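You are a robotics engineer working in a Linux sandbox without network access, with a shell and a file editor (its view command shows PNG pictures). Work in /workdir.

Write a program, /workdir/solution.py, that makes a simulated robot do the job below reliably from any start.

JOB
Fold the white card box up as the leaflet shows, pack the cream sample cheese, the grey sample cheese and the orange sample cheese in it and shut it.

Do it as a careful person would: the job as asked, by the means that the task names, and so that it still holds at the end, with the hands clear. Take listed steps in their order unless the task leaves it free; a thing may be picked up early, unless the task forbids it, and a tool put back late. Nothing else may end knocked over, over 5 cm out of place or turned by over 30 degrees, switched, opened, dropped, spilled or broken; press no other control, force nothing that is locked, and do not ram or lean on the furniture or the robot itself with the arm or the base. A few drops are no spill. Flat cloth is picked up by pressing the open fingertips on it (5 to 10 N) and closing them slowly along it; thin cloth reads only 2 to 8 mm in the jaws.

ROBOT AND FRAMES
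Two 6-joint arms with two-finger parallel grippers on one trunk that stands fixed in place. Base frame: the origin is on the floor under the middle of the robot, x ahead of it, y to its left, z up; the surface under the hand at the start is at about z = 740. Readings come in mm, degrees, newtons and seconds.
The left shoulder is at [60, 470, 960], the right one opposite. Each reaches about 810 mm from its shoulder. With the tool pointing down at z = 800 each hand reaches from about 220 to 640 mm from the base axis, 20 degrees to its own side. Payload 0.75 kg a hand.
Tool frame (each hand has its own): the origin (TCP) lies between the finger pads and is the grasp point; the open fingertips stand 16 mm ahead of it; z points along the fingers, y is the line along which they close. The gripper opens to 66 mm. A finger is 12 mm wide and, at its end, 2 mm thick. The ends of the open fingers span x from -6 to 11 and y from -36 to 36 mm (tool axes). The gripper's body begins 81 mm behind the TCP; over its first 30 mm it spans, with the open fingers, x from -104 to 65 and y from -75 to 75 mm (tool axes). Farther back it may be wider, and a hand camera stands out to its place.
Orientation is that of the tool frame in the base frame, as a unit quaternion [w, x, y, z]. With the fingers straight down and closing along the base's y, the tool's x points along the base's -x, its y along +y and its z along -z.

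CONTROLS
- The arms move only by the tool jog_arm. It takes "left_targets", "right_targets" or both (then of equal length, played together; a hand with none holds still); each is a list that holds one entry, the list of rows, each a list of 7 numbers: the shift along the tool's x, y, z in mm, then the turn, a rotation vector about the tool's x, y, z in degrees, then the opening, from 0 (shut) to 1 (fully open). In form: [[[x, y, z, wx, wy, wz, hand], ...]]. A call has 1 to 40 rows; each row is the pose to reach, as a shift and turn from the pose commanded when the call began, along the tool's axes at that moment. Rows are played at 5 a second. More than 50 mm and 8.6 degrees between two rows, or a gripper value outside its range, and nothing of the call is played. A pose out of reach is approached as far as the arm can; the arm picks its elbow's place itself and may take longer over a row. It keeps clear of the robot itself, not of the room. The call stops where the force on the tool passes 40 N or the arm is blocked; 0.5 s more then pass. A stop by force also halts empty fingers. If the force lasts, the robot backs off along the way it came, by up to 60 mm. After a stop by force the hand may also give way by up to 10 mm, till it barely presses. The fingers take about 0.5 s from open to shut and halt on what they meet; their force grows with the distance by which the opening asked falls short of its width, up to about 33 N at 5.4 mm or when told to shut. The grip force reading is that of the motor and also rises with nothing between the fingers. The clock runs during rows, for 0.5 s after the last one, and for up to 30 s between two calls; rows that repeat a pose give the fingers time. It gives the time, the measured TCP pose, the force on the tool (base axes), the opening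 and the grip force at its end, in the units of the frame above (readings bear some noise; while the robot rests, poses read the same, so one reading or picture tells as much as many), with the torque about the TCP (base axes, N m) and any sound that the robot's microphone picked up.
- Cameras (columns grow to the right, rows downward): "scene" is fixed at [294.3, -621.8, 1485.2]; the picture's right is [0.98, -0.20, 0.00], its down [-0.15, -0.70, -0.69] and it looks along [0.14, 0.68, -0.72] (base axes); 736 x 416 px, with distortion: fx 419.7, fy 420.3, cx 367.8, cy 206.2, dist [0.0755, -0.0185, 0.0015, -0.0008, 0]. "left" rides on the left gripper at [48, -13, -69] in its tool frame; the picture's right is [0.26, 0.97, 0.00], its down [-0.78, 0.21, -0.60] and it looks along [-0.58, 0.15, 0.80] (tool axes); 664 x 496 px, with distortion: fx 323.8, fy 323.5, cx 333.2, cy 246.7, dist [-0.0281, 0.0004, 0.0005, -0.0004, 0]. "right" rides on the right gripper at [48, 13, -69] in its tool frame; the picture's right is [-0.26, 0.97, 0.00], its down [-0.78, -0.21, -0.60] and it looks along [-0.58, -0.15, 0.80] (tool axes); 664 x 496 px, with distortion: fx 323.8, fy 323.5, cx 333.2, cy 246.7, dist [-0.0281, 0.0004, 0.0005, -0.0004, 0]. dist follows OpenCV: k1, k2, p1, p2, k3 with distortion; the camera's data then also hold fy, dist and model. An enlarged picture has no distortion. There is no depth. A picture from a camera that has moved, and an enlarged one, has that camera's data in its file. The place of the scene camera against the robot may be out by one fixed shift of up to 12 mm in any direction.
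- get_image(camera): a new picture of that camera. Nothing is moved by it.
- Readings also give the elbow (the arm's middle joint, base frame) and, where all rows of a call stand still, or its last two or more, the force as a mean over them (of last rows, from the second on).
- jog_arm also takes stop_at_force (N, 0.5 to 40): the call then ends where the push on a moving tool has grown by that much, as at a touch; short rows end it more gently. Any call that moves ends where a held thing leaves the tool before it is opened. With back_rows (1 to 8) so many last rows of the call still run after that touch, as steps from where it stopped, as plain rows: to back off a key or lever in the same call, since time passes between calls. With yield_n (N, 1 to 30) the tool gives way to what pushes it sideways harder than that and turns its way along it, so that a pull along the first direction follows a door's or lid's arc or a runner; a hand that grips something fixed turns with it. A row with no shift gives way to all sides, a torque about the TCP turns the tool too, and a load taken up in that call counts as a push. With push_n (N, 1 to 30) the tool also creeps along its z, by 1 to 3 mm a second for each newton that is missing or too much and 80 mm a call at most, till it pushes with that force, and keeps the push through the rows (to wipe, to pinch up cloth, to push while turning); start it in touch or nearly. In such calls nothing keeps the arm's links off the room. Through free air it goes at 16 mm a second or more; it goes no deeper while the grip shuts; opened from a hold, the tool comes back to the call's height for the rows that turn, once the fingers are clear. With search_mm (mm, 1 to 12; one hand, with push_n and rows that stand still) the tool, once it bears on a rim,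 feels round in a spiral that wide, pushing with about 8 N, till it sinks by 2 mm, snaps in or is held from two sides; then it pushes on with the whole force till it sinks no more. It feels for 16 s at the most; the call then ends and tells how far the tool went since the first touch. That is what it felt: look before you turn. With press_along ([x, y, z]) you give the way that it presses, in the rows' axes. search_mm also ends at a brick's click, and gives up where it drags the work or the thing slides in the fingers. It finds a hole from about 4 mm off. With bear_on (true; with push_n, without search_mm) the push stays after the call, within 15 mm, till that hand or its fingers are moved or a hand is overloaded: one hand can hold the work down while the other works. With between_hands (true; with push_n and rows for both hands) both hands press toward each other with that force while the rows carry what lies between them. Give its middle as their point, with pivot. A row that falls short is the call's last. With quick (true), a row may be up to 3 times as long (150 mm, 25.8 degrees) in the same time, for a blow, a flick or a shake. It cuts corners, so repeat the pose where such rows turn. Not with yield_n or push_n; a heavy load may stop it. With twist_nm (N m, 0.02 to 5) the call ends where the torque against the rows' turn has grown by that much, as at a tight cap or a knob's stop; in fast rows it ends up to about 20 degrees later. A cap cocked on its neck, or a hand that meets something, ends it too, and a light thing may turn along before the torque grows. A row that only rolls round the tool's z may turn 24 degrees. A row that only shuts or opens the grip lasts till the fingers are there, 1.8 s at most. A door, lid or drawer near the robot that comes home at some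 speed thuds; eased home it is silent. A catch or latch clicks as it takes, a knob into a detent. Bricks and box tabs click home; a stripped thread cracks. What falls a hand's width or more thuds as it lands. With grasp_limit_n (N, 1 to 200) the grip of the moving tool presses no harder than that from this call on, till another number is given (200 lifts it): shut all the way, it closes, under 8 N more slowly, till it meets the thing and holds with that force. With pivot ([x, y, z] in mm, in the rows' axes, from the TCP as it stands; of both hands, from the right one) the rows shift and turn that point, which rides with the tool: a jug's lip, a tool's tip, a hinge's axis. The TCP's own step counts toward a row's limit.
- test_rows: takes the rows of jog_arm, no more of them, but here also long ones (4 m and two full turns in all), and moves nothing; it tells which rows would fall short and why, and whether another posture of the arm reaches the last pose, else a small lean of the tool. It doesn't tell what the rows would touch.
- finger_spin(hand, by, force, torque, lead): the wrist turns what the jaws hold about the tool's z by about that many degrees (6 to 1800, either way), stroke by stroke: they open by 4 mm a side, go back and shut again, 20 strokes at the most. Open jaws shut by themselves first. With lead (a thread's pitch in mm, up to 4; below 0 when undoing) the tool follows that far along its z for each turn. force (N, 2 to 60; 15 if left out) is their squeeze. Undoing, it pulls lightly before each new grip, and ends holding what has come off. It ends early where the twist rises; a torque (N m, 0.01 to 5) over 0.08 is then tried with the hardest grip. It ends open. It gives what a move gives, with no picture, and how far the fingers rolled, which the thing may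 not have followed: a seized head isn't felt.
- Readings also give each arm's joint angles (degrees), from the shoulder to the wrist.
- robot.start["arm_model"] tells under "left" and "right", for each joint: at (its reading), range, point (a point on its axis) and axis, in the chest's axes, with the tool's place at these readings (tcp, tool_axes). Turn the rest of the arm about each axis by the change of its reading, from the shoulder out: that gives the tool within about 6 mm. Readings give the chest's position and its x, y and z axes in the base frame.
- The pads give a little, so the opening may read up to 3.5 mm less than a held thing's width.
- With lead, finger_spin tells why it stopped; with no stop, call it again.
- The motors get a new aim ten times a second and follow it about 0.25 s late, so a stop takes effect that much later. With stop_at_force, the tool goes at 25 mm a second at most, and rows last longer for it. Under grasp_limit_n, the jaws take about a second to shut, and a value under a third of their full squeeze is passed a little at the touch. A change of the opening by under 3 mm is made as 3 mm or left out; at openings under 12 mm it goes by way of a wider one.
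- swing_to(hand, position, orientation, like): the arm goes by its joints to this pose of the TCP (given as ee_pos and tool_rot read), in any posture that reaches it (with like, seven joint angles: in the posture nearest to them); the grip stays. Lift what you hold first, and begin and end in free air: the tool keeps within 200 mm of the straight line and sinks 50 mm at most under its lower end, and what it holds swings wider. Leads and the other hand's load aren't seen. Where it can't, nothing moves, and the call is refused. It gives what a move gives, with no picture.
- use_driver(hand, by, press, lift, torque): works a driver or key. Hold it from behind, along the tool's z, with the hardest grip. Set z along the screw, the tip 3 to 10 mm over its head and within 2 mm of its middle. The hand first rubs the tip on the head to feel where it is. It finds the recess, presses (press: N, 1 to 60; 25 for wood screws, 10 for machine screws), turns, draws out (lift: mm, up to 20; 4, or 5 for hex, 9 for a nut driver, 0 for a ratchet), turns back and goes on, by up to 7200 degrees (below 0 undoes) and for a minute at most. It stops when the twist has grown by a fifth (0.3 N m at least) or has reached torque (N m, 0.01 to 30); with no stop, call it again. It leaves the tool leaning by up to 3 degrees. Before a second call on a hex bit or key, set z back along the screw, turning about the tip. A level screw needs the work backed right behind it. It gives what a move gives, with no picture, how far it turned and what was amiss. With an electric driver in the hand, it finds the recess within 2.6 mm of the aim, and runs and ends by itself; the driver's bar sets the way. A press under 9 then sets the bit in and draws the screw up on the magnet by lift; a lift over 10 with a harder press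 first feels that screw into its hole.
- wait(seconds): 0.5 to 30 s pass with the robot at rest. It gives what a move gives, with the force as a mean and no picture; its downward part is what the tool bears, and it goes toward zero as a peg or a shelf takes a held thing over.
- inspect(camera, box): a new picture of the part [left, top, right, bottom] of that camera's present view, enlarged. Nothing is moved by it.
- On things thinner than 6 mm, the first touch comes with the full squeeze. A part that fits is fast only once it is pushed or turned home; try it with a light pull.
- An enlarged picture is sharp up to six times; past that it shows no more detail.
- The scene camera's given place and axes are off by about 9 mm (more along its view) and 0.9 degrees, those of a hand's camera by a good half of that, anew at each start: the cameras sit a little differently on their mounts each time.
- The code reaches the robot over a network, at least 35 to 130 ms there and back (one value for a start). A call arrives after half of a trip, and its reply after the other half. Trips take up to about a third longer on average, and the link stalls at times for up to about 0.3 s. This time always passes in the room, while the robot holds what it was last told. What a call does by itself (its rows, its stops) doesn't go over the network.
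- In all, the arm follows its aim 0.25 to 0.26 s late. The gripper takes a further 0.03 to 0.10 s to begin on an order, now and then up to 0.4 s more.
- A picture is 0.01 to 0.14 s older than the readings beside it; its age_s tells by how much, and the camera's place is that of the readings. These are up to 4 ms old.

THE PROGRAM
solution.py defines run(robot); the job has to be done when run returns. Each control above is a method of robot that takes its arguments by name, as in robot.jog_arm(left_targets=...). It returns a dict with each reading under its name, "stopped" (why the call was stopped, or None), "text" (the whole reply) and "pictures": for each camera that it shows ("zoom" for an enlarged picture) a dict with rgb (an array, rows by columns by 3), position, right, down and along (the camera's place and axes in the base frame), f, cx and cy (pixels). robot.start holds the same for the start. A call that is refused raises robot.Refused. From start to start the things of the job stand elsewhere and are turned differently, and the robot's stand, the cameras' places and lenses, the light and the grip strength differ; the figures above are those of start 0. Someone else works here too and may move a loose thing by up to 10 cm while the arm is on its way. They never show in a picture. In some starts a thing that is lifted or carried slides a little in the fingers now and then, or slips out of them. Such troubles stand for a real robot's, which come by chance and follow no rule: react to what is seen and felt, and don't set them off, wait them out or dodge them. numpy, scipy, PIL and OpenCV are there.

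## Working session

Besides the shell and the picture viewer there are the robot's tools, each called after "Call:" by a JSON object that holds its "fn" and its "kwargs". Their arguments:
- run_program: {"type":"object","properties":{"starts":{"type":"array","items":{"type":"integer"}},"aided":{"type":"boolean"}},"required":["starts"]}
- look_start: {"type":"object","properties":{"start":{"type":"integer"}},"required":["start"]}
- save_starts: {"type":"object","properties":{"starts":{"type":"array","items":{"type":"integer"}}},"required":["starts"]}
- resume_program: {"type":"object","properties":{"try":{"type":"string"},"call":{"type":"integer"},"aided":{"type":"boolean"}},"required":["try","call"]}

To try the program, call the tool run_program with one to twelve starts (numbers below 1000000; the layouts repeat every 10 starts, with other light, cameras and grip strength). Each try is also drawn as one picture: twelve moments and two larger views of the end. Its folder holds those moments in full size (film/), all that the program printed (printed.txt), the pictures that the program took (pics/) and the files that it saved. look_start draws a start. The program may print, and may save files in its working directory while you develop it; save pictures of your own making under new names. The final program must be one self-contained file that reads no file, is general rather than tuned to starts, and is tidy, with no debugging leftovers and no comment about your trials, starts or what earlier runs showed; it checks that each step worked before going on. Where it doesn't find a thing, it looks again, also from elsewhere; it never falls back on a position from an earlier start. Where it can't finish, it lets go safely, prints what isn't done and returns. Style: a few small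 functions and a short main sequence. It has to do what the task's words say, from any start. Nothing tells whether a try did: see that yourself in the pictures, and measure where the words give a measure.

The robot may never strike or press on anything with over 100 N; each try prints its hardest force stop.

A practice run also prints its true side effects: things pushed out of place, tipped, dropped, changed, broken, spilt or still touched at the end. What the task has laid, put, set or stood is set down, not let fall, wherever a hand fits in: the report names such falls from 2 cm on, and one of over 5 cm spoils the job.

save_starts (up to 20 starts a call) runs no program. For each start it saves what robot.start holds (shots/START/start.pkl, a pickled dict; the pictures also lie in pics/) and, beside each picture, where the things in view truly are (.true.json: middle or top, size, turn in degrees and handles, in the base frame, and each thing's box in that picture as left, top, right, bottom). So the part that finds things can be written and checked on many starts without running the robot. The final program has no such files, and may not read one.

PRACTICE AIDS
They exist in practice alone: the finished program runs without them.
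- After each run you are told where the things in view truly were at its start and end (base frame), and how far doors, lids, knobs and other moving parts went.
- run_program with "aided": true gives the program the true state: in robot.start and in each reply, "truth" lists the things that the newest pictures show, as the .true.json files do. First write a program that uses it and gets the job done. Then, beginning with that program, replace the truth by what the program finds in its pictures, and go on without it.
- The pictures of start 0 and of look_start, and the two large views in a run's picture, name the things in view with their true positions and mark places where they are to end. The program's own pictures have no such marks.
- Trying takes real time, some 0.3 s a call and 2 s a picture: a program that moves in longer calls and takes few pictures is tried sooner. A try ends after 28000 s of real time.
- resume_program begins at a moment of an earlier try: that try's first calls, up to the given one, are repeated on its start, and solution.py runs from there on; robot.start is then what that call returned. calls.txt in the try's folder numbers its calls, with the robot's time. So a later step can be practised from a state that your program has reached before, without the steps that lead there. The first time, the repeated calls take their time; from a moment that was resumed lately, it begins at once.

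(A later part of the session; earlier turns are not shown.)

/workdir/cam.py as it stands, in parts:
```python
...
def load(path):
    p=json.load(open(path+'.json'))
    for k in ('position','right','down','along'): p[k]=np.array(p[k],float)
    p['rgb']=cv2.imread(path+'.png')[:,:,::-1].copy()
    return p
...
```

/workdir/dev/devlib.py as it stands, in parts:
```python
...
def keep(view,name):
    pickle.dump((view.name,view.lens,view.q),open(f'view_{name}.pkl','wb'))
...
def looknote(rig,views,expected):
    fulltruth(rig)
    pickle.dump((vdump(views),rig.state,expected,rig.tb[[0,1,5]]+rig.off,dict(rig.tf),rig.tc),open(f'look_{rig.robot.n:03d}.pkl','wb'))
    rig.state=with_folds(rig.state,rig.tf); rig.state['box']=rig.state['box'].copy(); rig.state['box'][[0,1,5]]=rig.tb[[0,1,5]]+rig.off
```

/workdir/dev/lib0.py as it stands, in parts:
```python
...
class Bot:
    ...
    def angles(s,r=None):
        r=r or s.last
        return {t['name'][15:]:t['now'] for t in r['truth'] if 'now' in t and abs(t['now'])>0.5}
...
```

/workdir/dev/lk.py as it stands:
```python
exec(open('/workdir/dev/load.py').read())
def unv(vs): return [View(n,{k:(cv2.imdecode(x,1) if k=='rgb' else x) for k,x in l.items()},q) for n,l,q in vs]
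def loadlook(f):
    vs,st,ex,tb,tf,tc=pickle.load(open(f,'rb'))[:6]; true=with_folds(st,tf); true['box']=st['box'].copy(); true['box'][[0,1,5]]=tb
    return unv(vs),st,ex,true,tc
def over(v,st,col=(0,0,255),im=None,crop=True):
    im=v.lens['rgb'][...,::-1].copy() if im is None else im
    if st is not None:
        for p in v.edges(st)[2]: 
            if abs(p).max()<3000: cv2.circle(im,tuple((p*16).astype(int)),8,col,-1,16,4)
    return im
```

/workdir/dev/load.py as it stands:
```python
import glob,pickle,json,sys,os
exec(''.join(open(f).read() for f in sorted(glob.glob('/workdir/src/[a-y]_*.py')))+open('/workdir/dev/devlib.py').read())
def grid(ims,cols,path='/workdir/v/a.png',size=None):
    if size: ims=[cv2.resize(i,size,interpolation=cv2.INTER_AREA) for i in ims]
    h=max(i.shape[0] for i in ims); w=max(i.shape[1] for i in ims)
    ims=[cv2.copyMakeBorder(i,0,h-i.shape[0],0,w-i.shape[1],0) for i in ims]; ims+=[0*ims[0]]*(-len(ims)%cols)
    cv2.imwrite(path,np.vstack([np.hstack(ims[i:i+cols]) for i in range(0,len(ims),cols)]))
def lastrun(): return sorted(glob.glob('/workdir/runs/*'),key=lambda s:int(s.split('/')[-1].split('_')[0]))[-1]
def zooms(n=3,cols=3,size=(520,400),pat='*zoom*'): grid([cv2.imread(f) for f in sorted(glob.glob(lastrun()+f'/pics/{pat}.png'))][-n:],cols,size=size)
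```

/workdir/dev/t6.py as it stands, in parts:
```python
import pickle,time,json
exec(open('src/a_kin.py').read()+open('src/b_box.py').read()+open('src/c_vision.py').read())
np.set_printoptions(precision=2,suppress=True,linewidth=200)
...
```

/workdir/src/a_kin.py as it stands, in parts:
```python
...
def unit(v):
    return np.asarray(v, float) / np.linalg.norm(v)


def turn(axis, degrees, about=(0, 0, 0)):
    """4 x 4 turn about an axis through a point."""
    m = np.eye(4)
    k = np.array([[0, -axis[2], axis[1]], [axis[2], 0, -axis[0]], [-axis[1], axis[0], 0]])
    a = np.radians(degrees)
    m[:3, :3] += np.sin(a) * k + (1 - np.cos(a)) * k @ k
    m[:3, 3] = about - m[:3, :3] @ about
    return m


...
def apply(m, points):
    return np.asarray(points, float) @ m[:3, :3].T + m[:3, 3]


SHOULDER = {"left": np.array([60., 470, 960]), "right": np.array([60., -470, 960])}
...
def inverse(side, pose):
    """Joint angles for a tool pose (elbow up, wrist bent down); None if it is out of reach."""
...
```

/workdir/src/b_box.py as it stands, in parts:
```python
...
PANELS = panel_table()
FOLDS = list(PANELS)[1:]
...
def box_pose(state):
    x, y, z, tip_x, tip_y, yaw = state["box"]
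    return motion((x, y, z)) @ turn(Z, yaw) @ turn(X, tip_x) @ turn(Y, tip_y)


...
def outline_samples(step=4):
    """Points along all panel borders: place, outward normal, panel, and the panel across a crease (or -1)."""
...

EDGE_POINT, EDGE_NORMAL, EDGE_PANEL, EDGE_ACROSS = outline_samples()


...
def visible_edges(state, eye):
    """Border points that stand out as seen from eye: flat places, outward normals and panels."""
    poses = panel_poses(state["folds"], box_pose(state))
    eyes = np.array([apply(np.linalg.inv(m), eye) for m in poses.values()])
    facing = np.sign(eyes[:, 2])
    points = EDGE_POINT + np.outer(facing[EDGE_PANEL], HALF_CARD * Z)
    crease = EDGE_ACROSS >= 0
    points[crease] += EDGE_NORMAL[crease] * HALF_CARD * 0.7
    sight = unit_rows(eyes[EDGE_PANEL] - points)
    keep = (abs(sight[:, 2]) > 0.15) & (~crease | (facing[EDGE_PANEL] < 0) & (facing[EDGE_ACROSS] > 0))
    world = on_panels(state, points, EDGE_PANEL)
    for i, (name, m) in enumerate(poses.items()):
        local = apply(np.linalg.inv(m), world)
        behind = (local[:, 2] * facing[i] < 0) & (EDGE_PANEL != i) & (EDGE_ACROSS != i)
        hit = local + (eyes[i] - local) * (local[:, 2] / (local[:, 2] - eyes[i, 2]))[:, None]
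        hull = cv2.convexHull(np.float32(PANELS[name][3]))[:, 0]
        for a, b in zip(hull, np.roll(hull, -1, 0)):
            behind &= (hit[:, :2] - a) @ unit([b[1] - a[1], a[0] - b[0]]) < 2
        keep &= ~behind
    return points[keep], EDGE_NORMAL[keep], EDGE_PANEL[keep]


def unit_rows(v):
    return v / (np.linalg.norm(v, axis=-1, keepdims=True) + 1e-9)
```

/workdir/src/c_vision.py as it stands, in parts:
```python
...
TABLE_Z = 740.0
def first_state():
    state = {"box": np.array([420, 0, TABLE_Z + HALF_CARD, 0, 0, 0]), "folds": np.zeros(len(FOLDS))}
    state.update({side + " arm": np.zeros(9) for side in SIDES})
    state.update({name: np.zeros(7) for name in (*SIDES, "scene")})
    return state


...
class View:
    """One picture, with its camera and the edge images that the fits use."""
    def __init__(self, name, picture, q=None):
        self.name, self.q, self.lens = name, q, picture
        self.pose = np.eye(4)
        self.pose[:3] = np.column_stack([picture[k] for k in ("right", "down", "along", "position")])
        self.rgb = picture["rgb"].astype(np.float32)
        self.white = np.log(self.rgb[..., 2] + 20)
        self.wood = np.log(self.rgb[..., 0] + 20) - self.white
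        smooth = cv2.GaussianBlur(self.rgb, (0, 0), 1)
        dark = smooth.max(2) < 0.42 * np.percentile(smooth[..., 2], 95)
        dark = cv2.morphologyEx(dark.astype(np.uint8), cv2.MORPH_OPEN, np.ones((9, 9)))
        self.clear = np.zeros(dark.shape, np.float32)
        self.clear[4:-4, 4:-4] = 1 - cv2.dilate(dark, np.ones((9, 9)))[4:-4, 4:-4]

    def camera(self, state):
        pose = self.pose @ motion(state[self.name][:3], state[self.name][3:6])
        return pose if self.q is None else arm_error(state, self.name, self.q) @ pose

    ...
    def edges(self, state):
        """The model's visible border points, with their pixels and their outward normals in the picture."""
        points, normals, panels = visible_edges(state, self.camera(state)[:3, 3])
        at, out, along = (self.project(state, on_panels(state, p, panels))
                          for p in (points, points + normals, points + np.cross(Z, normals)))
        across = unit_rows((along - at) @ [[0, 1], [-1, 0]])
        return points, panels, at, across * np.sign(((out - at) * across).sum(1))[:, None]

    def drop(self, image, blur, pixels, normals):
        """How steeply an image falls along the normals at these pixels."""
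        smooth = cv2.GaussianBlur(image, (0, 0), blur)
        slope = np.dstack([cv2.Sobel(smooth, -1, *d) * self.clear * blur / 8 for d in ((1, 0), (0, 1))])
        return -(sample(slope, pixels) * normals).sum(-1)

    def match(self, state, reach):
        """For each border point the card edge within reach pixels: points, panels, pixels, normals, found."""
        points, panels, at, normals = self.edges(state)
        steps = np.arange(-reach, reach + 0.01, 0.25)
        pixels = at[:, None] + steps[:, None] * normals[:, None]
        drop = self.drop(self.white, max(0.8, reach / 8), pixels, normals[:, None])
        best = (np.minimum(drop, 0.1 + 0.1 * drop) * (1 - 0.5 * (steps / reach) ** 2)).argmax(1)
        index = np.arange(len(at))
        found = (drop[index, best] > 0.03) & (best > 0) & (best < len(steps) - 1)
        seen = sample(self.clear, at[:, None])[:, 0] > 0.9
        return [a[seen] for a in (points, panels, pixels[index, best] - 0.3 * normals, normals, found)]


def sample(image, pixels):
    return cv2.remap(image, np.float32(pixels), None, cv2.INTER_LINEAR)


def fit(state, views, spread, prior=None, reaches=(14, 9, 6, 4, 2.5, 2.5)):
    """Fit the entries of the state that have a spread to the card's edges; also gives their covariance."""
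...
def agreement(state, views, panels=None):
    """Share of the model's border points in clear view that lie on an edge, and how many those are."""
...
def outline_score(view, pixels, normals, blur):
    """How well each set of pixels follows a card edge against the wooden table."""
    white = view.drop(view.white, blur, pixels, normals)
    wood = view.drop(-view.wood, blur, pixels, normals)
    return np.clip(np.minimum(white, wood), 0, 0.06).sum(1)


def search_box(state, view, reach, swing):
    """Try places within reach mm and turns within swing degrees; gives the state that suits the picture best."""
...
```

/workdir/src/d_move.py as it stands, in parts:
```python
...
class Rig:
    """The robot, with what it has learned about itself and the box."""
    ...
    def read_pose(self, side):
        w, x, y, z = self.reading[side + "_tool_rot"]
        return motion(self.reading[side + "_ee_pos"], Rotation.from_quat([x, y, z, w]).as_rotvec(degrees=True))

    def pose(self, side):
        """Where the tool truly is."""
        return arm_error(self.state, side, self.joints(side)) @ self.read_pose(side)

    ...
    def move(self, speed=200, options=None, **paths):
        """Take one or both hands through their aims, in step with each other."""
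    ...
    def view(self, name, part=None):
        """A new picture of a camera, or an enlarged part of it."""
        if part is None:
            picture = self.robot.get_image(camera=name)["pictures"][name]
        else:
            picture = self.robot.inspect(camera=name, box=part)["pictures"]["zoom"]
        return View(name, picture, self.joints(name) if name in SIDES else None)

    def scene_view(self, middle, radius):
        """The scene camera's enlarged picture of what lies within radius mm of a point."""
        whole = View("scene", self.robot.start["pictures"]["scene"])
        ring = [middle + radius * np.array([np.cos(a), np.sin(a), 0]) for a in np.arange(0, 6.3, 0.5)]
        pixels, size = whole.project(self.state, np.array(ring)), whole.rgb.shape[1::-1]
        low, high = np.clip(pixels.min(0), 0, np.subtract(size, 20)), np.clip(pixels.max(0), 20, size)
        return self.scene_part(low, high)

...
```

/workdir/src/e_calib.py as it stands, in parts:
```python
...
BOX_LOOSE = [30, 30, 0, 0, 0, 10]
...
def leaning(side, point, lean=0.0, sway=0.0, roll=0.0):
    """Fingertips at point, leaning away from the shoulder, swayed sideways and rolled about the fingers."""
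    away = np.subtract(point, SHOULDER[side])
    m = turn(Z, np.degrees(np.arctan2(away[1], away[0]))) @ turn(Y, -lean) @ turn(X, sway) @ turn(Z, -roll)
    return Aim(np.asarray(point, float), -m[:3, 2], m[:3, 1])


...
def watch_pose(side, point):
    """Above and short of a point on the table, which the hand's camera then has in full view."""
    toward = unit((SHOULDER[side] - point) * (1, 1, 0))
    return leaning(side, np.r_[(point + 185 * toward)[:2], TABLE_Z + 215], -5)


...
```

View /workdir/v/a.png

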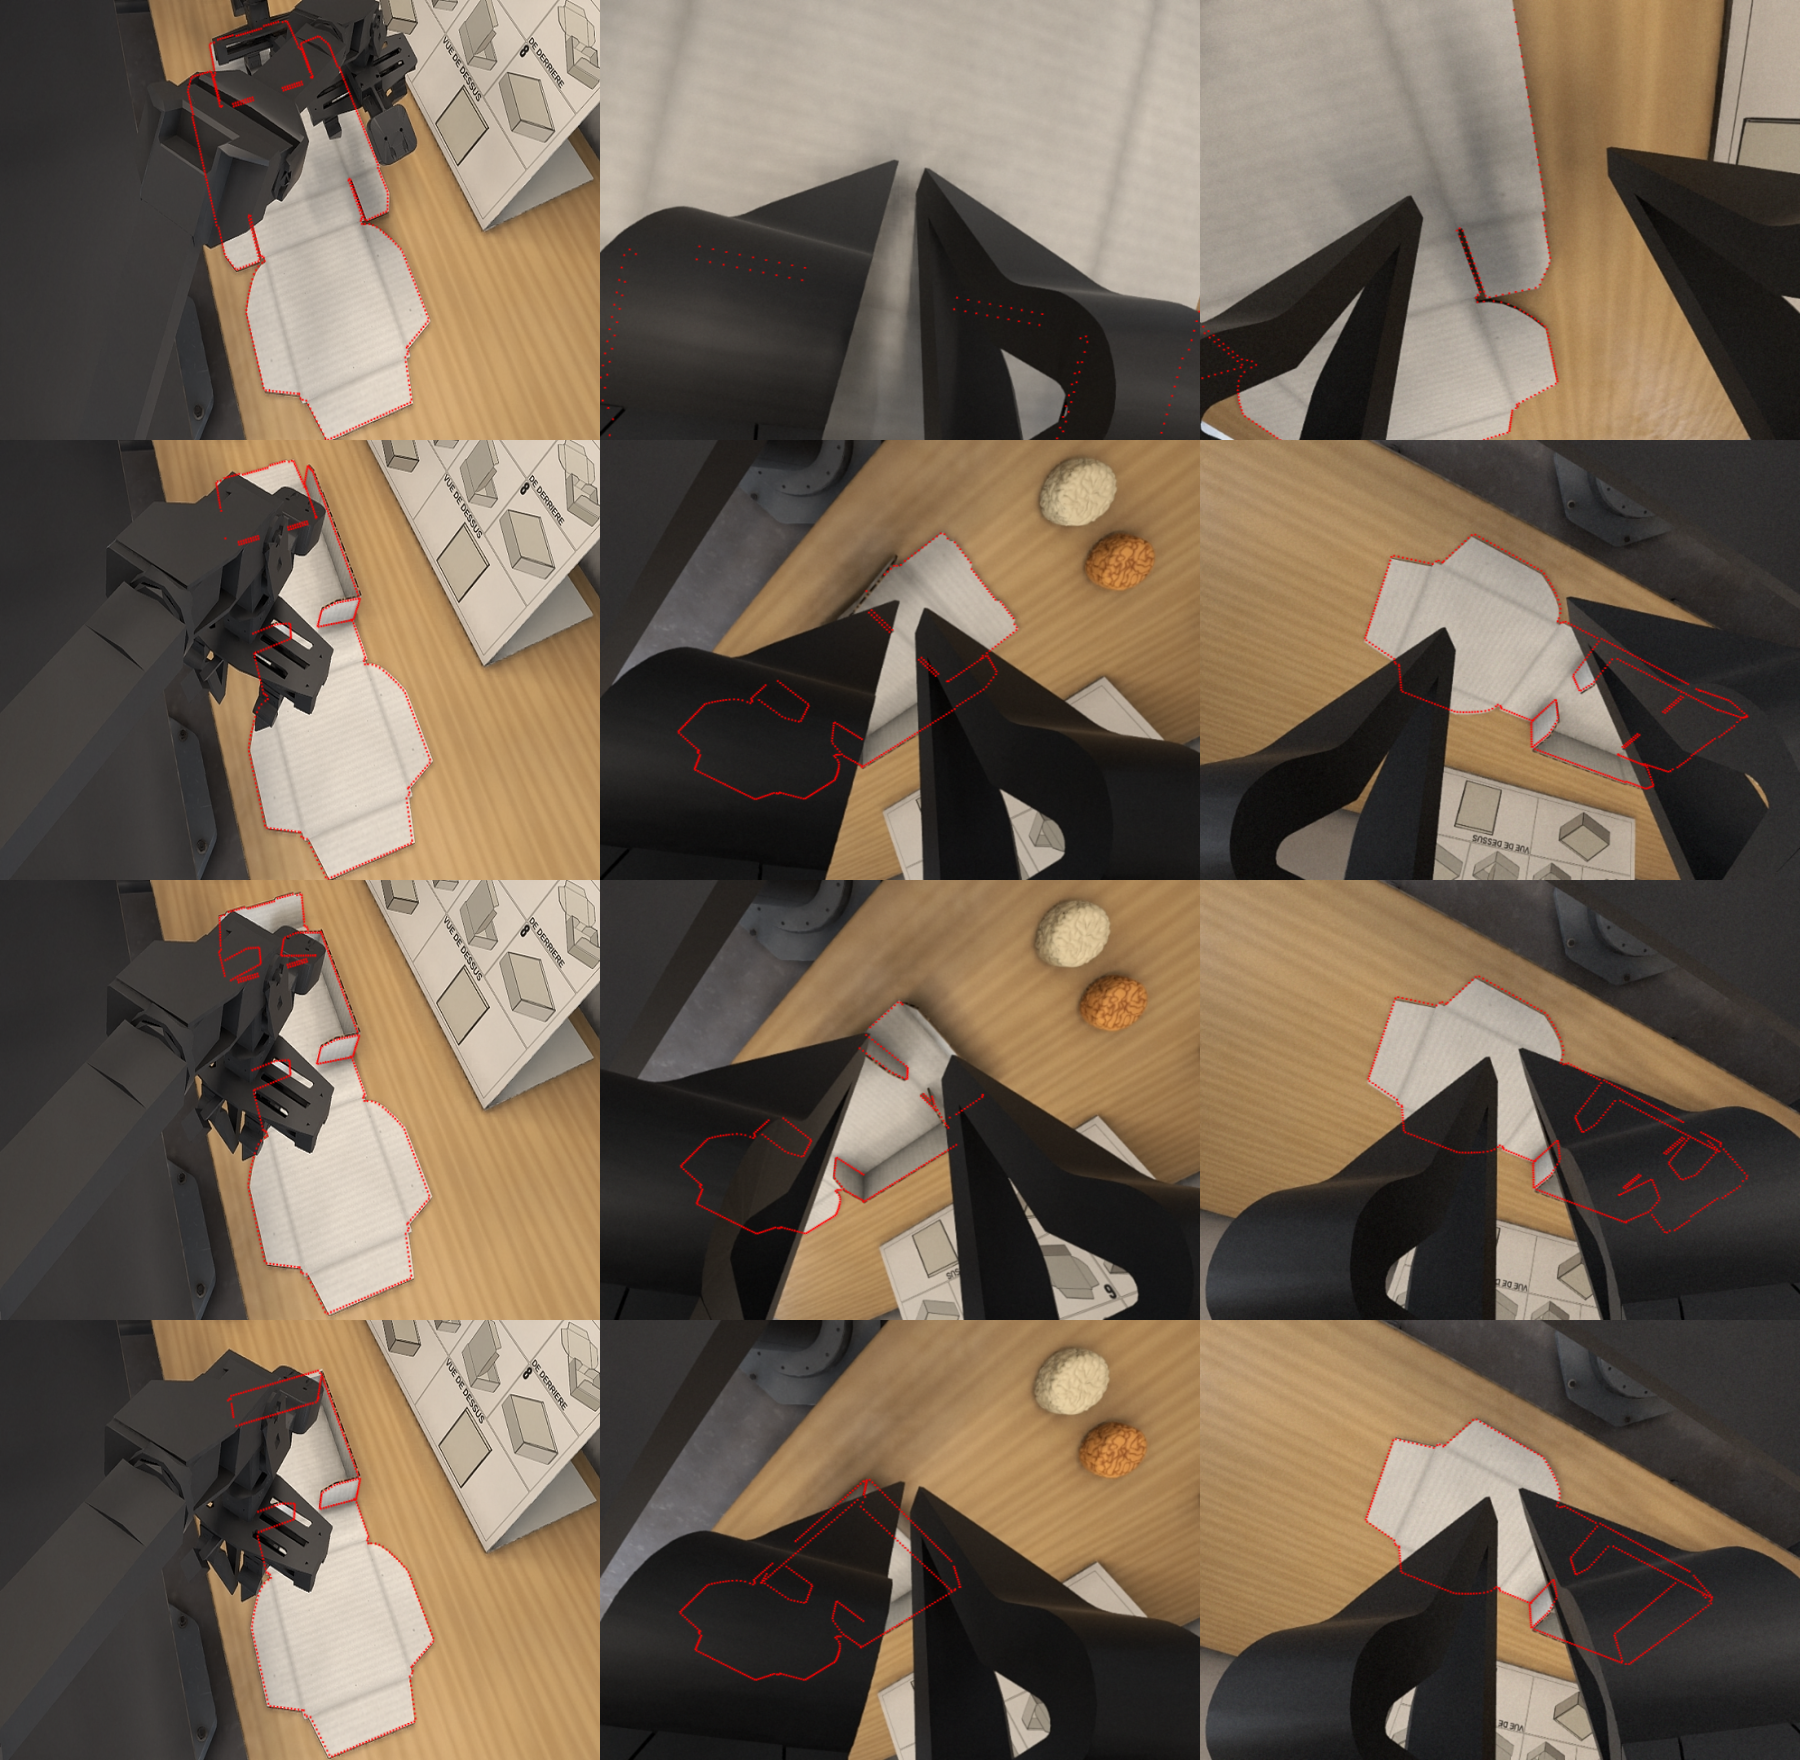

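```bash
cd /workdir; python3 - <<'E'
exec(open('/workdir/dev/lk.py').read())
for s in range(20):
    d=pickle.load(open(f'shots/{s}/start.pkl','rb')); p=d['pictures']['scene']; print(s,np.round(p['position']),np.round(p['along'],2),round(p['f']),p['rgb'].shape[:2],d['pictures']['left']['rgb'].shape[:2],round(d['pictures']['left']['f']))
print([ (j['range']) for j in d['arm_model']['left']['joints']] if 'joints' in d['arm_model']['left'] else d['arm_model']['left'])
E
cat dev/body.py
```

```text
0 [ 294. -622. 1485.] [ 0.14  0.68 -0.72] 420 (416, 736) (496, 664) 324
1 [ 110. -676. 1452.] [ 0.33  0.68 -0.65] 404 (416, 736) (496, 664) 324
2 [ 250. -478. 1606.] [ 0.17  0.56 -0.81] 427 (416, 736) (496, 664) 324
3 [ 105. -531. 1511.] [ 0.46  0.51 -0.72] 412 (416, 736) (496, 664) 324
4 [  -4.  459. 1609.] [ 0.43 -0.37 -0.82] 417 (416, 736) (496, 664) 324
5 [ 167. -674. 1379.] [ 0.4   0.69 -0.61] 434 (416, 736) (496, 664) 324
6 [ 258. -647. 1489.] [ 0.19  0.68 -0.71] 395 (416, 736) (496, 664) 324
7 [ 227.  696. 1850.] [ 0.21 -0.56 -0.8 ] 550 (416, 736) (496, 664) 324
8 [ 187. -554. 1513.] [ 0.21  0.62 -0.75] 363 (416, 736) (496, 664) 324
9 [ 121. -592. 1392.] [ 0.35  0.68 -0.65] 394 (416, 736) (496, 664) 324
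10 [ -29.  407. 1531.] [ 0.52 -0.39 -0.77] 461 (416, 736) (496, 664) 324
11 [ 158. -560. 1589.] [ 0.27  0.57 -0.77] 378 (416, 736) (496, 664) 324
12 [ 164. -886. 1636.] [ 0.2   0.74 -0.64] 550 (416, 736) (496, 664) 324
13 [  66. -630. 1377.] [ 0.52  0.61 -0.6 ] 435 (416, 736) (496, 664) 324
14 [ -142. -1135.  1901.] [ 0.31  0.71 -0.63] 550 (416, 736) (496, 664) 324
15 [-120. -907. 1496.] [ 0.44  0.73 -0.52] 550 (416, 736) (496, 664) 324
16 [ 197. -647. 1438.] [ 0.26  0.69 -0.67] 390 (416, 736) (496, 664) 324
17 [ 231. -598. 1447.] [ 0.26  0.68 -0.69] 399 (416, 736) (496, 664) 324
18 [ 151. -707. 1404.] [ 0.24  0.75 -0.62] 416 (416, 736) (496, 664) 324
19 [-205. -978. 1966.] [ 0.38  0.61 -0.7 ] 550 (416, 736) (496, 664) 324
{'at': [15.23, 11.7, 0.0, 82.81, 0.01, 86.79, 15.12], 'range': [[-175.0, 175.0], [-104.0, 70.0], [0.0, 0.0], [2.0, 178.0], [-175.0, 175.0], [-105.0, 126.0], [-175.0, 175.0]], 'point': [[60.0, 470.0, -48.0], [60.0, 470.0, 0.0], [60.0, 470.0, 0.0], [175.0, 438.7, 281.7], [367.4, 386.3, 265.9], [463.6, 360.1, 258.1], [461.3, 360.7, 153.4]], 'axis': [[0.0, 0.0, -1.0], [0.2627, 0.9649, 0.0], [0.0, 0.0, 0.0], [0.2627, 0.9649, 0.0], [-0.9619, 0.2619, 0.0787], [0.2626, 0.9649, -0.0002], [0.022, -0.0058, 0.9997]], 'slides': [False, False, False, False, False, False, False], 'tcp': [459.2, 361.3, 58.4], 'tool_axes': [[-0.9998, 0.0011, 0.0212], [0.0012, 1.0, 0.0057], [-0.0212, 0.0058, -0.9998]]}

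from scipy.spatial import cKDTree
def _box(lo,hi,st=7):
    g=np.stack(np.meshgrid(*[np.linspace(a,b,max(2,int((b-a)/st)+2)) for a,b in zip(lo,hi)]),-1).reshape(-1,3)
    return g[((g==lo)|(g==hi)).any(1)]
_BODY=np.vstack([_box((-20,-75,-100),(20,75,-68)),_box((-38,-22,-130),(20,22,-80)),_box((-62,-10,-125),(-38,10,-105)),
  apply(motion((-88,0,-110),(0,27,0)),_box((-23,-25,-14),(23,25,14))),_box((20,-22,-92),(60,22,-68)),_box((-30,-28,-225),(25,28,-130),10)])
def finger_pts(opening,s):
    P=[]
    for d in list(np.arange(0,20,1.5))+list(np.arange(20,75,3)):
        yi=opening/2+.3+d*.085; yo=opening/2+2+min(d,50)*.40+max(0,min(d,70)-50)*.2; hw=5.3+min(d,62)*.38; c=3-3*d/70
        ring=_box((c-hw,yi,0),(c+hw,yo,0),3)[:,:2]; ring=np.unique(ring,axis=0)
        ring=ring[(abs(abs(ring[:,0]-c)-hw)<1e-6)|(abs(ring[:,1]-yi)<1e-6)|(abs(ring[:,1]-yo)<1e-6)]
        P+=[(x,s*y,16-d) for x,y in ring]
    return np.vstack([np.array(P),_box((-20,opening/2+6,-70),(20,opening/2+26,-56))*[1,s,1]])
_FC={}
def fingers(opening):
    k=round(opening)
    if k not in _FC: _FC[k]=[finger_pts(k,s) for s in (1,-1)]
    return _FC[k]
def arm_pts(side,q):
    q=q*JOINT_SIGN[side]; e=motion(SHOULDER[side])@turn(Z,q[0])@turn(Y,q[1])@motion(UPPER_ARM)@turn(Y,q[2]-90)
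    return np.vstack([apply(e,_FA),apply(e@turn(X,q[3]),_FB)])
_FA=_box((-25,-40,-25),(200,40,25),15); _FB=_box((200,-35,-22),(320,35,22),12)
def hand_parts(side,pose,opening):
    q=inverse(side,pose); f=fingers(opening)
    return {'f+':apply(pose,f[0]),'f-':apply(pose,f[1]),'body':apply(pose,_BODY),'arm':arm_pts(side,q) if q is not None else apply(pose,_BODY[:1])}
def gap(A,B_): return cKDTree(np.vstack(list(A.values()))).query(np.vstack(list(B_.values())))[0].min()
def stand_gap(A):
    P=np.vstack(list(A.values())); return np.hypot(np.maximum(P[:,0]-185,0),np.maximum(P[:,2]-815,0)).min()
```

```bash
cd /workdir; python3 - <<'E'
exec(open('/workdir/dev/lk.py').read())
for r in ('057_start8','058_start13','058_start15','058_start17'):
    last={}; print(r)
    for f in sorted(glob.glob(f'runs/{r}/look*')):
        vs,st,ex,tb,tf,tc=pickle.load(open(f,'rb'))
        for k,v in tc.items():
            if k in last and np.linalg.norm(np.subtract(v,last[k]))>3 and v[1]>100: print('  ',f[-7:-4],k,last[k],v)
            last[k]=v
        d=tb-st['box'][[0,1,5]]
        if abs(d).max()>12: print('  ',f[-7:-4],'box',d.round(),ex)
E
tail -n 12 runs/057_start8/printed.txt | cut -c1-250; ls runs/057_start8 | grep -v look
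```

```text
057_start8
058_start13
   044 box [23.  6. -2.] {}
058_start15
   044 box [20. 10. -1.] {}
   355 cream [390.0, 253.0, 759.0] [323.0, 253.0, 759.0]
058_start17
   044 box [21. 17. -2.] {}
   265 box [14.  1. -5.] {}
   273 box [13.  1. -4.] {}
   281 box [13.  1. -4.] {}
   289 box [13. -0. -4.] {}
lean 6 6 [381.06   5.18 743.  ]
[318] == packed t=693 406,33,3 
lean 6 8 [442.96   8.66 743.  ]
[336] == packed t=716 406,33,3 
lean 6 6 [408.98  60.83 743.  ]
[354] == packed t=736 406,33,3 
[358]   seated t=749 405,32,3 back=90 lid=70 |l 1,-1,-1 F9 w8 |r -4,0,-4 F7 w59
[359]   before t=751 405,32,3 lid=71 |l 1,1,-2 F9 w53 |r -4,-3,-6 F5 w58
[360]   tucked t=754 406,32,2 back=86 be+=89 flap=88 lid=78 |l -0,-2,1 F19 w44 |r -2,-3,-6 F11 w59
[362]   drawn t=756 407,33,2 back=88 flap=125 lid=81 |l 1,-5,10 F12 w17 |r -1,-2,-3 F27 w56
[363]   in t=758 406,31,2 flap=86 lid=94 |l 2,0,4 F10 w26 |r -1,-5,-3 F18 w54
[369] == shut t=774 406,31,2 
cal_36.pkl
calls.txt
film
film.png
log.pkl
pics
printed.txt
solution.py
```

```bash
cd /workdir; python3 - <<'E'
exec(open('/workdir/dev/lk.py').read())
f=open('runs/058_start15/log.pkl','rb')
while 1:
    try: n,v=pickle.load(f)
    except EOFError: break
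    if 335<=n<=366:
        d=pickle.loads(v); R=d['reading']; print(n,R['t'],R['left_ee_pos'],R['right_ee_pos'],[(t['name'][:5],t['centre']) for t in R.get('truth') or [] if 'cream' in t['name']])
E
sed -n 345,358p runs/058_start15/calls.txt | tr '\n' ';'; ls runs/058_start15/look* | xargs -n1 basename | tr '\n' ' '
```

```text
335 695.4 [405.1, 52.8, 767.6] [293.2, -205.3, 975.0] [('cream', [390.0, 253.0, 759.0])]
336 696.8 [405.4, 51.7, 757.6] [293.2, -205.2, 975.3] [('cream', [390.0, 253.0, 759.0])]
337 699.9 [405.4, 51.7, 757.6] [436.0, -271.1, 793.3] [('cream', [390.0, 253.0, 759.0])]
338 700.9 [405.4, 51.7, 757.6] [435.4, -250.2, 794.0] [('cream', [390.0, 253.0, 759.0])]
339 705.5 [405.3, 51.7, 757.6] [413.1, 29.8, 977.9] [('cream', [390.0, 253.0, 759.0])]
341 723.7 [405.2, 51.8, 757.6] [429.3, -175.8, 936.4] [('cream', [390.0, 253.0, 759.0])]
342 724.8 [405.2, 51.8, 757.6] [426.1, -185.3, 998.5] [('cream', [390.0, 253.0, 759.0])]
343 727.0 [400.3, 103.1, 860.3] [426.4, -185.8, 999.3] [('cream', [390.0, 253.0, 759.0])]
344 732.2 [292.9, 179.8, 973.8] [291.2, -207.9, 973.4] [('cream', [390.0, 253.0, 759.0])]
348 734.0 [243.5, 354.5, 973.6] [291.0, -208.3, 973.4] [('cream', [390.0, 253.0, 759.0])]
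352 736.3 [396.6, 254.4, 815.2] [290.9, -208.5, 973.6] [('cream', [330.0, 253.0, 759.0])]
356 737.5 [329.3, 251.1, 819.1] [290.8, -208.5, 973.6] [('cream', [323.0, 253.0, 759.0])]
357 742.0 [324.3, 252.8, 767.6] [290.4, -208.7, 973.7] [('cream', [324.0, 255.0, 759.0])]
358 745.4 [378.0, 6.8, 830.8] [290.0, -208.7, 973.7] [('cream', [376.0, 8.0, 822.0])]
359 747.4 [377.8, 5.9, 770.7] [289.9, -208.7, 973.8] [('cream', [376.0, 7.0, 762.0])]
360 749.4 [377.9, 6.2, 770.8] [289.8, -208.8, 973.8] [('cream', [376.0, 7.0, 762.0])]
361 750.9 [377.6, 4.2, 842.4] [289.8, -208.8, 973.9] [('cream', [376.0, 7.0, 762.0])]
362 753.3 [293.2, 176.9, 973.3] [290.0, -208.5, 973.8] [('cream', [376.0, 7.0, 762.0])]
366 755.5 [521.0, 263.9, 969.5] [289.9, -208.7, 973.7] [('cream', [376.0, 7.0, 762.0])]
345 732.3 s inspect;346 732.3 s get_image;347 732.4 s get_image;348 734.0 s jog_arm;349 734.1 s inspect;350 734.2 s get_image;351 734.2 s get_image;352 736.3 s jog_arm;353 736.4 s inspect;354 736.4 s get_image;355 736.5 s get_image;356 737.5 s jog_arm;357 742.0 s jog_arm;358 745.4 s jog_arm;look_044.pkl look_052.pkl look_068.pkl look_078.pkl look_086.pkl look_102.pkl look_112.pkl look_124.pkl look_136.pkl look_148.pkl look_160.pkl look_175.pkl look_188.pkl look_198.pkl look_208.pkl look_230.pkl look_238.pkl look_254.pkl look_264.pkl look_272.pkl look_284.pkl look_292.pkl look_303.pkl look_313.pkl look_324.pkl look_334.pkl look_347.pkl look_351.pkl look_355.pkl look_365.pkl look_369.pkl look_373.pkl look_383.pkl look_387.pkl look_391.pkl look_401.pkl look_416.pkl 
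```

```bash
cd /workdir; cat > dev/t20.py <<'E'
exec(open('/workdir/dev/lk.py').read())
d=pickle.load(open('shots/8/start.pkl','rb'))
def watch(side,point,short,h,lean):
    toward = unit((SHOULDER[side] - point) * (1, 1, 0))
    return leaning(side, np.r_[(point + short * toward)[:2], TABLE_Z + h], lean)
R=Rig.__new__(Rig); R.reading=d; R.state=first_state()
ims=[]
for n in (159,300):
  vs,st,ex,true,tc=loadlook(f'runs/057_start8/look_{n}.pkl'); true=dict(first_state(),box=true['box'],folds=true['folds'])
  for side,y,short,h,lean in (('left',30,170,240,24),('right',-110,170,250,24),('right',-60,200,280,22)):
    v=View(side,d['pictures'][side]); mount=np.linalg.inv(R.read_pose(side))@v.pose
    a=watch(side,apply(box_pose(true),(0,y,0)),short,h,lean); v.pose=a.pose@mount; print(side,inverse(side,a.pose),a.pose[:3,3])
    ims.append(over(v,true))
grid(ims,3,size=(500,374))
E
python3 dev/t20.py
```

```text
left [ 56.26   0.69 104.98   0.    50.34   0.  ] [300.86 109.36 995.84]
right [ 41.53 -31.23 132.64  -0.    54.59   0.  ] [ 262.93 -290.28 1005.84]
right [ 45.87 -29.61 125.22  -0.    62.39  -0.  ] [ 253.08 -270.96 1035.96]
left [ 49.28 -12.68 119.66   0.    49.03  -0.  ] [295.39 196.53 995.84]
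right [ 47.93 -13.68 118.63  -0.    51.05  -0.  ] [ 300.18 -203.94 1005.84]
right [ 51.51 -12.47 111.05   0.    59.42  -0.  ] [ 287.34 -184.09 1035.96]
```

View /workdir/v/a.png

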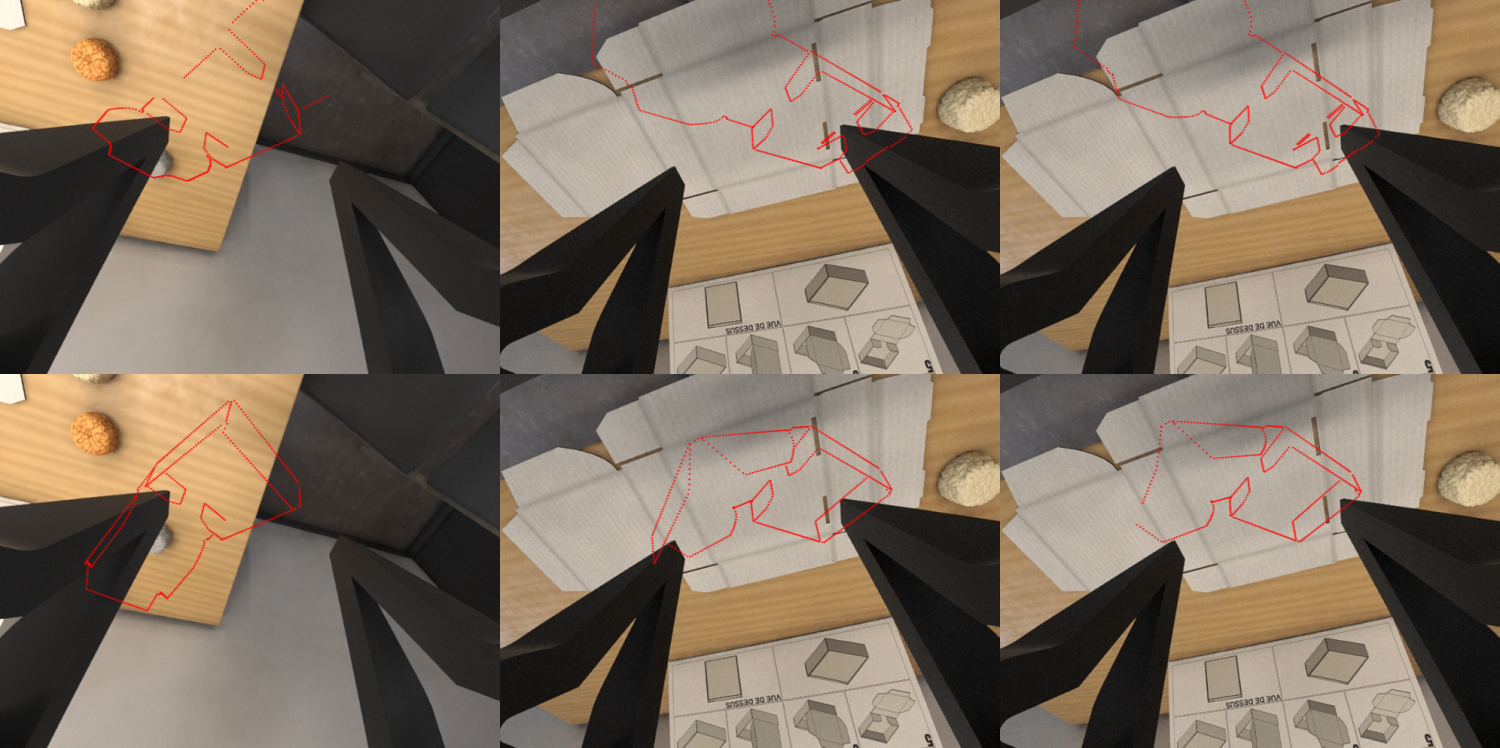

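```bash
cd /workdir; python3 - <<'E'
import re
p='src/b_box.py'; s=open(p).read()
s=s.replace('''EDGE_POINT, EDGE_NORMAL, EDGE_PANEL, EDGE_ACROSS = outline_samples()
''','''def half_planes(outline):
    """A matrix that takes x, y, 1 to the distances outside each side of the outline's hull."""
    hull = cv2.convexHull(np.float32(outline))[:, 0]
    normals = unit_rows((np.roll(hull, -1, 0) - hull) @ [[0, -1], [1, 0]])
    return np.c_[normals, -(normals * hull).sum(1)].T


EDGE_POINT, EDGE_NORMAL, EDGE_PANEL, EDGE_ACROSS = outline_samples()
HULLS = [half_planes(outline) for *_, outline in PANELS.values()]
''')
old=s[s.index("    for i, (name, m) in enumerate(poses.items()):\n        local"):s.index("    return points[keep]")]
s=s.replace(old,'''    for i, m in enumerate(poses.values()):
        local = (world - m[:3, 3]) @ m[:3, :3]
        behind = np.flatnonzero(keep & (local[:, 2] * facing[i] < 0) & (EDGE_PANEL != i) & (EDGE_ACROSS != i))
        local = local[behind]
        hit = local + (eyes[i] - local) * (local[:, 2] / (local[:, 2] - eyes[i, 2]))[:, None]
        keep[behind] = (hit[:, :2] @ HULLS[i][:2] + HULLS[i][2]).max(1) > 2
''')
s=s.replace('''

def unit_rows(v):
    return v / (np.linalg.norm(v, axis=-1, keepdims=True) + 1e-9)
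''','')
open(p,'w').write(s)
p='src/a_kin.py'; s=open(p).read()
s=s.replace('''def turn(axis''','''def unit_rows(v):
    return v / (np.linalg.norm(v, axis=-1, keepdims=True) + 1e-9)


def turn(axis''',1)
open(p,'w').write(s)
p='src/c_vision.py'; s=open(p).read()
s=s.replace('''        smooth = cv2.GaussianBlur(image, (0, 0), blur)
        slope = np.dstack([cv2.Sobel(smooth, -1, *d) * self.clear * blur / 8 for d in ((1, 0), (0, 1))])
        return -(sample(slope, pixels) * normals).sum(-1)
''','''        if (image, blur) not in self.slopes:
            smooth = cv2.GaussianBlur(getattr(self, image), (0, 0), blur)
            self.slopes[image, blur] = np.dstack([cv2.Sobel(smooth, -1, *d) * self.clear * blur / 8
                                                  for d in ((1, 0), (0, 1))])
        return -(sample(self.slopes[image, blur], pixels) * normals).sum(-1)
''')
s=s.replace("self.name, self.q, self.lens = name, q, picture","self.name, self.q, self.lens, self.slopes = name, q, picture, {}")
s=s.replace("self.drop(self.white,",'self.drop("white",').replace("view.drop(view.white,",'view.drop("white",').replace("view.drop(-view.wood, blur",'-view.drop("wood", blur')
s=s.replace('''def sample(image, pixels):
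    return cv2.remap(image, np.float32(pixels), None, cv2.INTER_LINEAR)''','''def sample(image, pixels):
    if not pixels.size:
        return np.zeros(pixels.shape[:2] + image.shape[2:])
    return cv2.remap(image, np.float32(pixels), None, cv2.INTER_LINEAR)''')
open(p,'w').write(s)
E
cat > dev/t21.py <<'E'
exec(open('/workdir/dev/lk.py').read())
vs,st,ex,true,tc=loadlook('runs/057_start8/look_159.pkl')
for f,n in ((lambda:vs[0].edges(true),'edges'),(lambda:visible_edges(true,vs[0].pose[:3,3]),'vis'),(lambda:vs[1].camera(true),'cam'),(lambda:search_box(true,vs[0],36,9),'search'),(lambda:fit(true,vs,{'box':BOX_LOOSE,'folds':[5]*len(FOLDS),'left':[1,1,1,.4,.4,.4],'right':[1,1,1,.4,.4,.4]}),'fit')):
    t=time.time(); f(); f(); print(n,(time.time()-t)/2)
print(len(vs[0].edges(true)[0]),agreement(true,vs))
E
python3 dev/t21.py
```

```text
edges 0.0027567148208618164
vis 0.001202702522277832
cam 0.00028395652770996094
search 0.03320944309234619
fit 0.3145526647567749
473 (np.float64(0.8795379537953796), 533)
```

```bash
cd /workdir; cat > src/e_look.py <<'E'


# ---------------------------------------------------------------- keeping track of the box

WRIST_PLAY = [1, 1, 1, 0.4, 0.4, 0.4]


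def with_folds(state, angles):
    return dict(state, folds=np.array([angles.get(name, now) for name, now in zip(FOLDS, state["folds"])], float))


def evidence(state, views):
    """Border points of the model that lie on an edge of either sign, less those that do not."""
    total = 0.0
    for view in views:
        _, _, at, normals = view.edges(state)
        steps = np.arange(-2, 2.1, 1)
        drop = abs(view.drop("white", 1, at[:, None] + steps[:, None] * normals[:, None], normals[:, None]))
        strength = np.clip(drop / 0.04, 0, 1) * (1 - 0.08 * steps ** 2)
        total += (strength.max(1, initial=0) - 0.45) @ sample(view.clear, at[:, None])[:, 0]
    return total


def scan_folds(state, views, names):
    """Try all angles of these panels, one panel after the other."""
    for name in names:
        trials = [with_folds(state, {name: angle}) for angle in range(-12, 126, 3)]
        state = max(trials, key=lambda s: evidence(s, views) - 0.03 * abs(s["folds"] - state["folds"]).sum())
    return state


def fit_box(state, views, prior, reaches):
    spread = {"box": BOX_LOOSE, "folds": [3] * len(FOLDS), "left": WRIST_PLAY, "right": WRIST_PLAY}
    return fit(state, views, spread, dict(prior, box=state["box"], folds=state["folds"]), reaches)[0]


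def find_box(state, views, expected, reach):
    """The state that suits the pictures best, with the box within reach mm of where it was."""
    results = []
    for guess in (with_folds(state, expected), state)[:1 + bool(expected)]:
        guess = fit_box(search_box(guess, views[0], reach, reach // 12 * 3), views, state, (8, 5, 3))
        results.append(fit_box(scan_folds(guess, views, expected), views, state, (4, 2.5, 2.5)))
    return max(results, key=lambda s: evidence(s, views))


def look(rig, expected=None):
    """Update the box's place and folds from all three cameras."""
    rig.state = with_folds(rig.state, expected or {})
    views = [rig.scene_view(apply(box_pose(rig.state), (0, -60, 20)), 280), rig.view("left"), rig.view("right")]
    looknote(rig, views, expected or {})


def stand_back(rig):
    """Take both hands up to where their cameras see the box."""
    rig.move(**{side: [watch_pose(side, apply(box_pose(rig.state), (0, y, 0)))]
                for side, y in (("left", 0), ("right", -110))})
E
cat > dev/t22.py <<'E'
exec(open('/workdir/dev/lk.py').read())
for r in sys.argv[1:]:
    prev=None; print(r); E=[]
    for f in sorted(glob.glob(f'runs/{r}/look*')):
        vs,st,ex,true,tc=loadlook(f)
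        st=dict(st,folds=prev if prev is not None else 0*st['folds']); t=time.time()
        s=find_box(st,vs,ex,36); prev=s['folds']; e=(s['box']-true['box'])[[0,1,5]]; E.append(e)
        bad=' '.join(f'{short(n)}:{a:.0f}/{b:.0f}' for n,a,b in zip(FOLDS,s['folds'],true['folds']) if abs(a-b)>7)
        if bad or abs(e).max()>2.5: print(' ',f[-7:-4],e.round(1),'%.2f %d'%agreement(s,vs),bad,[short(n) for n in ex],f'{evidence(s,vs):.0f}/{evidence(dict(s,folds=true["folds"]),vs):.0f}')
    print(np.mean(E,0),np.std(E,0),time.time()-t)
E
python3 dev/t22.py 057_start8 058_start17
```

```text
057_start8
  086 [ 1.5 -0.5  0. ] 0.88 515 s-:67/85 be-:0/-7 ['s-'] 317/291
  098 [ 1.7 -0.6  0.2] 0.88 538 s-:69/86 ['be-'] 328/303
  110 [1.6 0.1 0.3] 0.95 595 s-:72/86 ['be+'] 337/326
  122 [ 0.9 -0.1  0. ] 0.91 649 s-:73/86 ['fe-'] 382/383
  134 [ 1.3 -0.7 -0.1] 0.90 646 s-:77/86 ['fe+'] 383/380
  159 [ 0.8 -0.5  0.5] 0.92 575 rim:70/62 inner:4/13 ['rim', 'inner'] 339/331
  169 [ 1.1 -0.2  0.5] 0.96 394 rim:64/54 inner:-1/9 ['front'] 223/217
  179 [ 1.5 -0.9  0.4] 0.90 652 rim:62/53 inner:-3/10 ['front'] 388/385
  203 [ 0.1  0.3 -0.3] 0.93 419 rim:61/89 inner:-3/90 ['front', 'rim', 'inner'] 239/235
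  211 [ 1.2  0.5 -0.2] 0.93 415 rim:61/89 inner:-2/90 [] 228/231
  227 [ 1.   0.3 -0.3] 0.79 225 rim:61/89 inner:-2/90 ['w+'] 126/122
  237 [0.2 1.  0.3] 0.84 448 rim:63/89 inner:-1/90 w+:120/93 ['w+'] 258/251
  245 [0.5 0.  0.3] 0.84 351 rim:65/89 inner:1/90 w+:120/93 [] 211/221
  256 [-1.1  0.7  0.3] 0.75 233 rim:68/89 inner:4/90 fe+:82/90 w+:121/93 ['w-'] 136/132
  266 [1.1 1.1 0.4] 0.92 446 rim:69/89 inner:4/90 fe+:82/90 w+:121/93 ['w-'] 247/285
  277 [0.2 0.1 0.5] 0.73 188 rim:70/89 inner:5/90 fe+:82/90 w+:121/93 ['flap'] 102/149
  287 [ 1.6  1.1 -0.2] 0.85 441 rim:71/89 inner:6/90 fe+:82/90 w+:121/93 ['flap'] 255/284
  300 [ 1.3  1.3 -0.5] 0.78 563 rim:78/89 inner:11/90 fe+:82/90 w+:121/93 ['back'] 325/372
  304 [ 0.9  2.1 -0.3] 0.70 523 rim:78/89 inner:12/90 fe+:82/90 w+:121/93 [] 271/321
  308 [ 1.1  0.8 -0.4] 0.77 588 rim:79/89 inner:11/90 fe+:81/90 w+:121/93 [] 333/387
  318 [ 1.5  0.9 -0.4] 0.73 702 rim:80/89 inner:11/90 w+:121/93 [] 417/493
  322 [ 1.   1.7 -0.3] 0.76 558 rim:79/89 inner:10/90 fe+:82/90 w+:121/93 fe-:81/90 [] 323/365
  326 [ 0.9  2.1 -0.3] 0.78 511 rim:79/89 inner:10/90 fe+:82/90 w+:121/93 fe-:81/90 [] 296/341
  336 [ 1.5  0.9 -0.5] 0.74 695 rim:80/89 inner:11/90 w+:121/93 [] 416/491
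  340 [ 1.   1.6 -0.3] 0.79 548 rim:79/89 inner:10/90 w+:121/93 [] 317/364
  344 [ 1.1  1.4 -0.4] 0.80 546 rim:80/89 inner:11/90 fe+:82/90 w+:121/93 [] 303/356
  354 [ 1.4  1.  -0.4] 0.72 699 rim:80/89 inner:10/90 w+:121/93 [] 428/496
  369 [0.4 2.1 0.8] 0.79 240 rim:81/90 inner:11/90 flap:114/86 w+:121/92 ['lid', 'back', 'flap'] 124/199
[ 1.01  0.48 -0.04] [0.57 0.87 0.35] 3.3615829944610596
058_start17
  097 [-1.   0.8  0.4] 0.91 354 fe-:-8/0 ['s-'] 209/190
  107 [0.8 0.8 0.1] 0.87 448 s-:70/87 be-:0/-13 ['s-'] 274/240
  119 [0.5 0.8 0.2] 0.89 471 s-:73/86 ['be-'] 276/255
  131 [-0.1  1.3 -0.5] 0.93 485 s-:73/86 ['be+'] 280/265
  143 [0.3 0.8 0.2] 0.90 527 s-:76/84 ['fe-'] 317/310
  183 [0.6 0.1 0.1] 0.87 471 rim:77/64 ['rim', 'inner'] 284/281
  193 [-0.6  1.1  0.1] 0.86 242 front:5/18 rim:76/58 ['front'] 132/159
  203 [ 0.5  0.6 -0.3] 0.85 537 front:37/48 rim:74/54 ['front'] 330/345
  226 [-0.1  0.9  0.2] 0.92 481 rim:9/65 inner:86/22 fe-:79/86 ['front', 'rim', 'inner'] 274/275
  234 [ 0.2  0.3 -0.5] 0.89 383 front:57/27 rim:9/65 inner:86/24 [] 212/234
  257 [0.1 0.3 0.4] 0.93 423 rim:6/65 inner:84/24 fe-:79/86 ['front', 'rim', 'inner'] 233/229
  265 [-0.2  0.8  0.2] 0.88 388 front:56/24 rim:6/65 inner:84/24 [] 217/234
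  273 [0.1 0.9 0. ] 0.88 383 front:58/24 rim:6/63 inner:84/24 [] 214/230
  281 [ 0.4  0.3 -0. ] 0.87 378 front:60/24 rim:7/62 inner:84/24 [] 210/228
  289 [ 0.1  0.8 -0. ] 0.86 405 front:64/24 rim:8/61 inner:85/24 fe+:91/83 [] 223/241
  295 [-0.   0.9  0. ] 0.82 398 front:-12/24 rim:105/61 inner:84/24 fe+:94/83 ['front', 'rim', 'inner'] 239/231
[ 0.14  0.67 -0.01] [0.4  0.32 0.29] 3.8459978103637695
```

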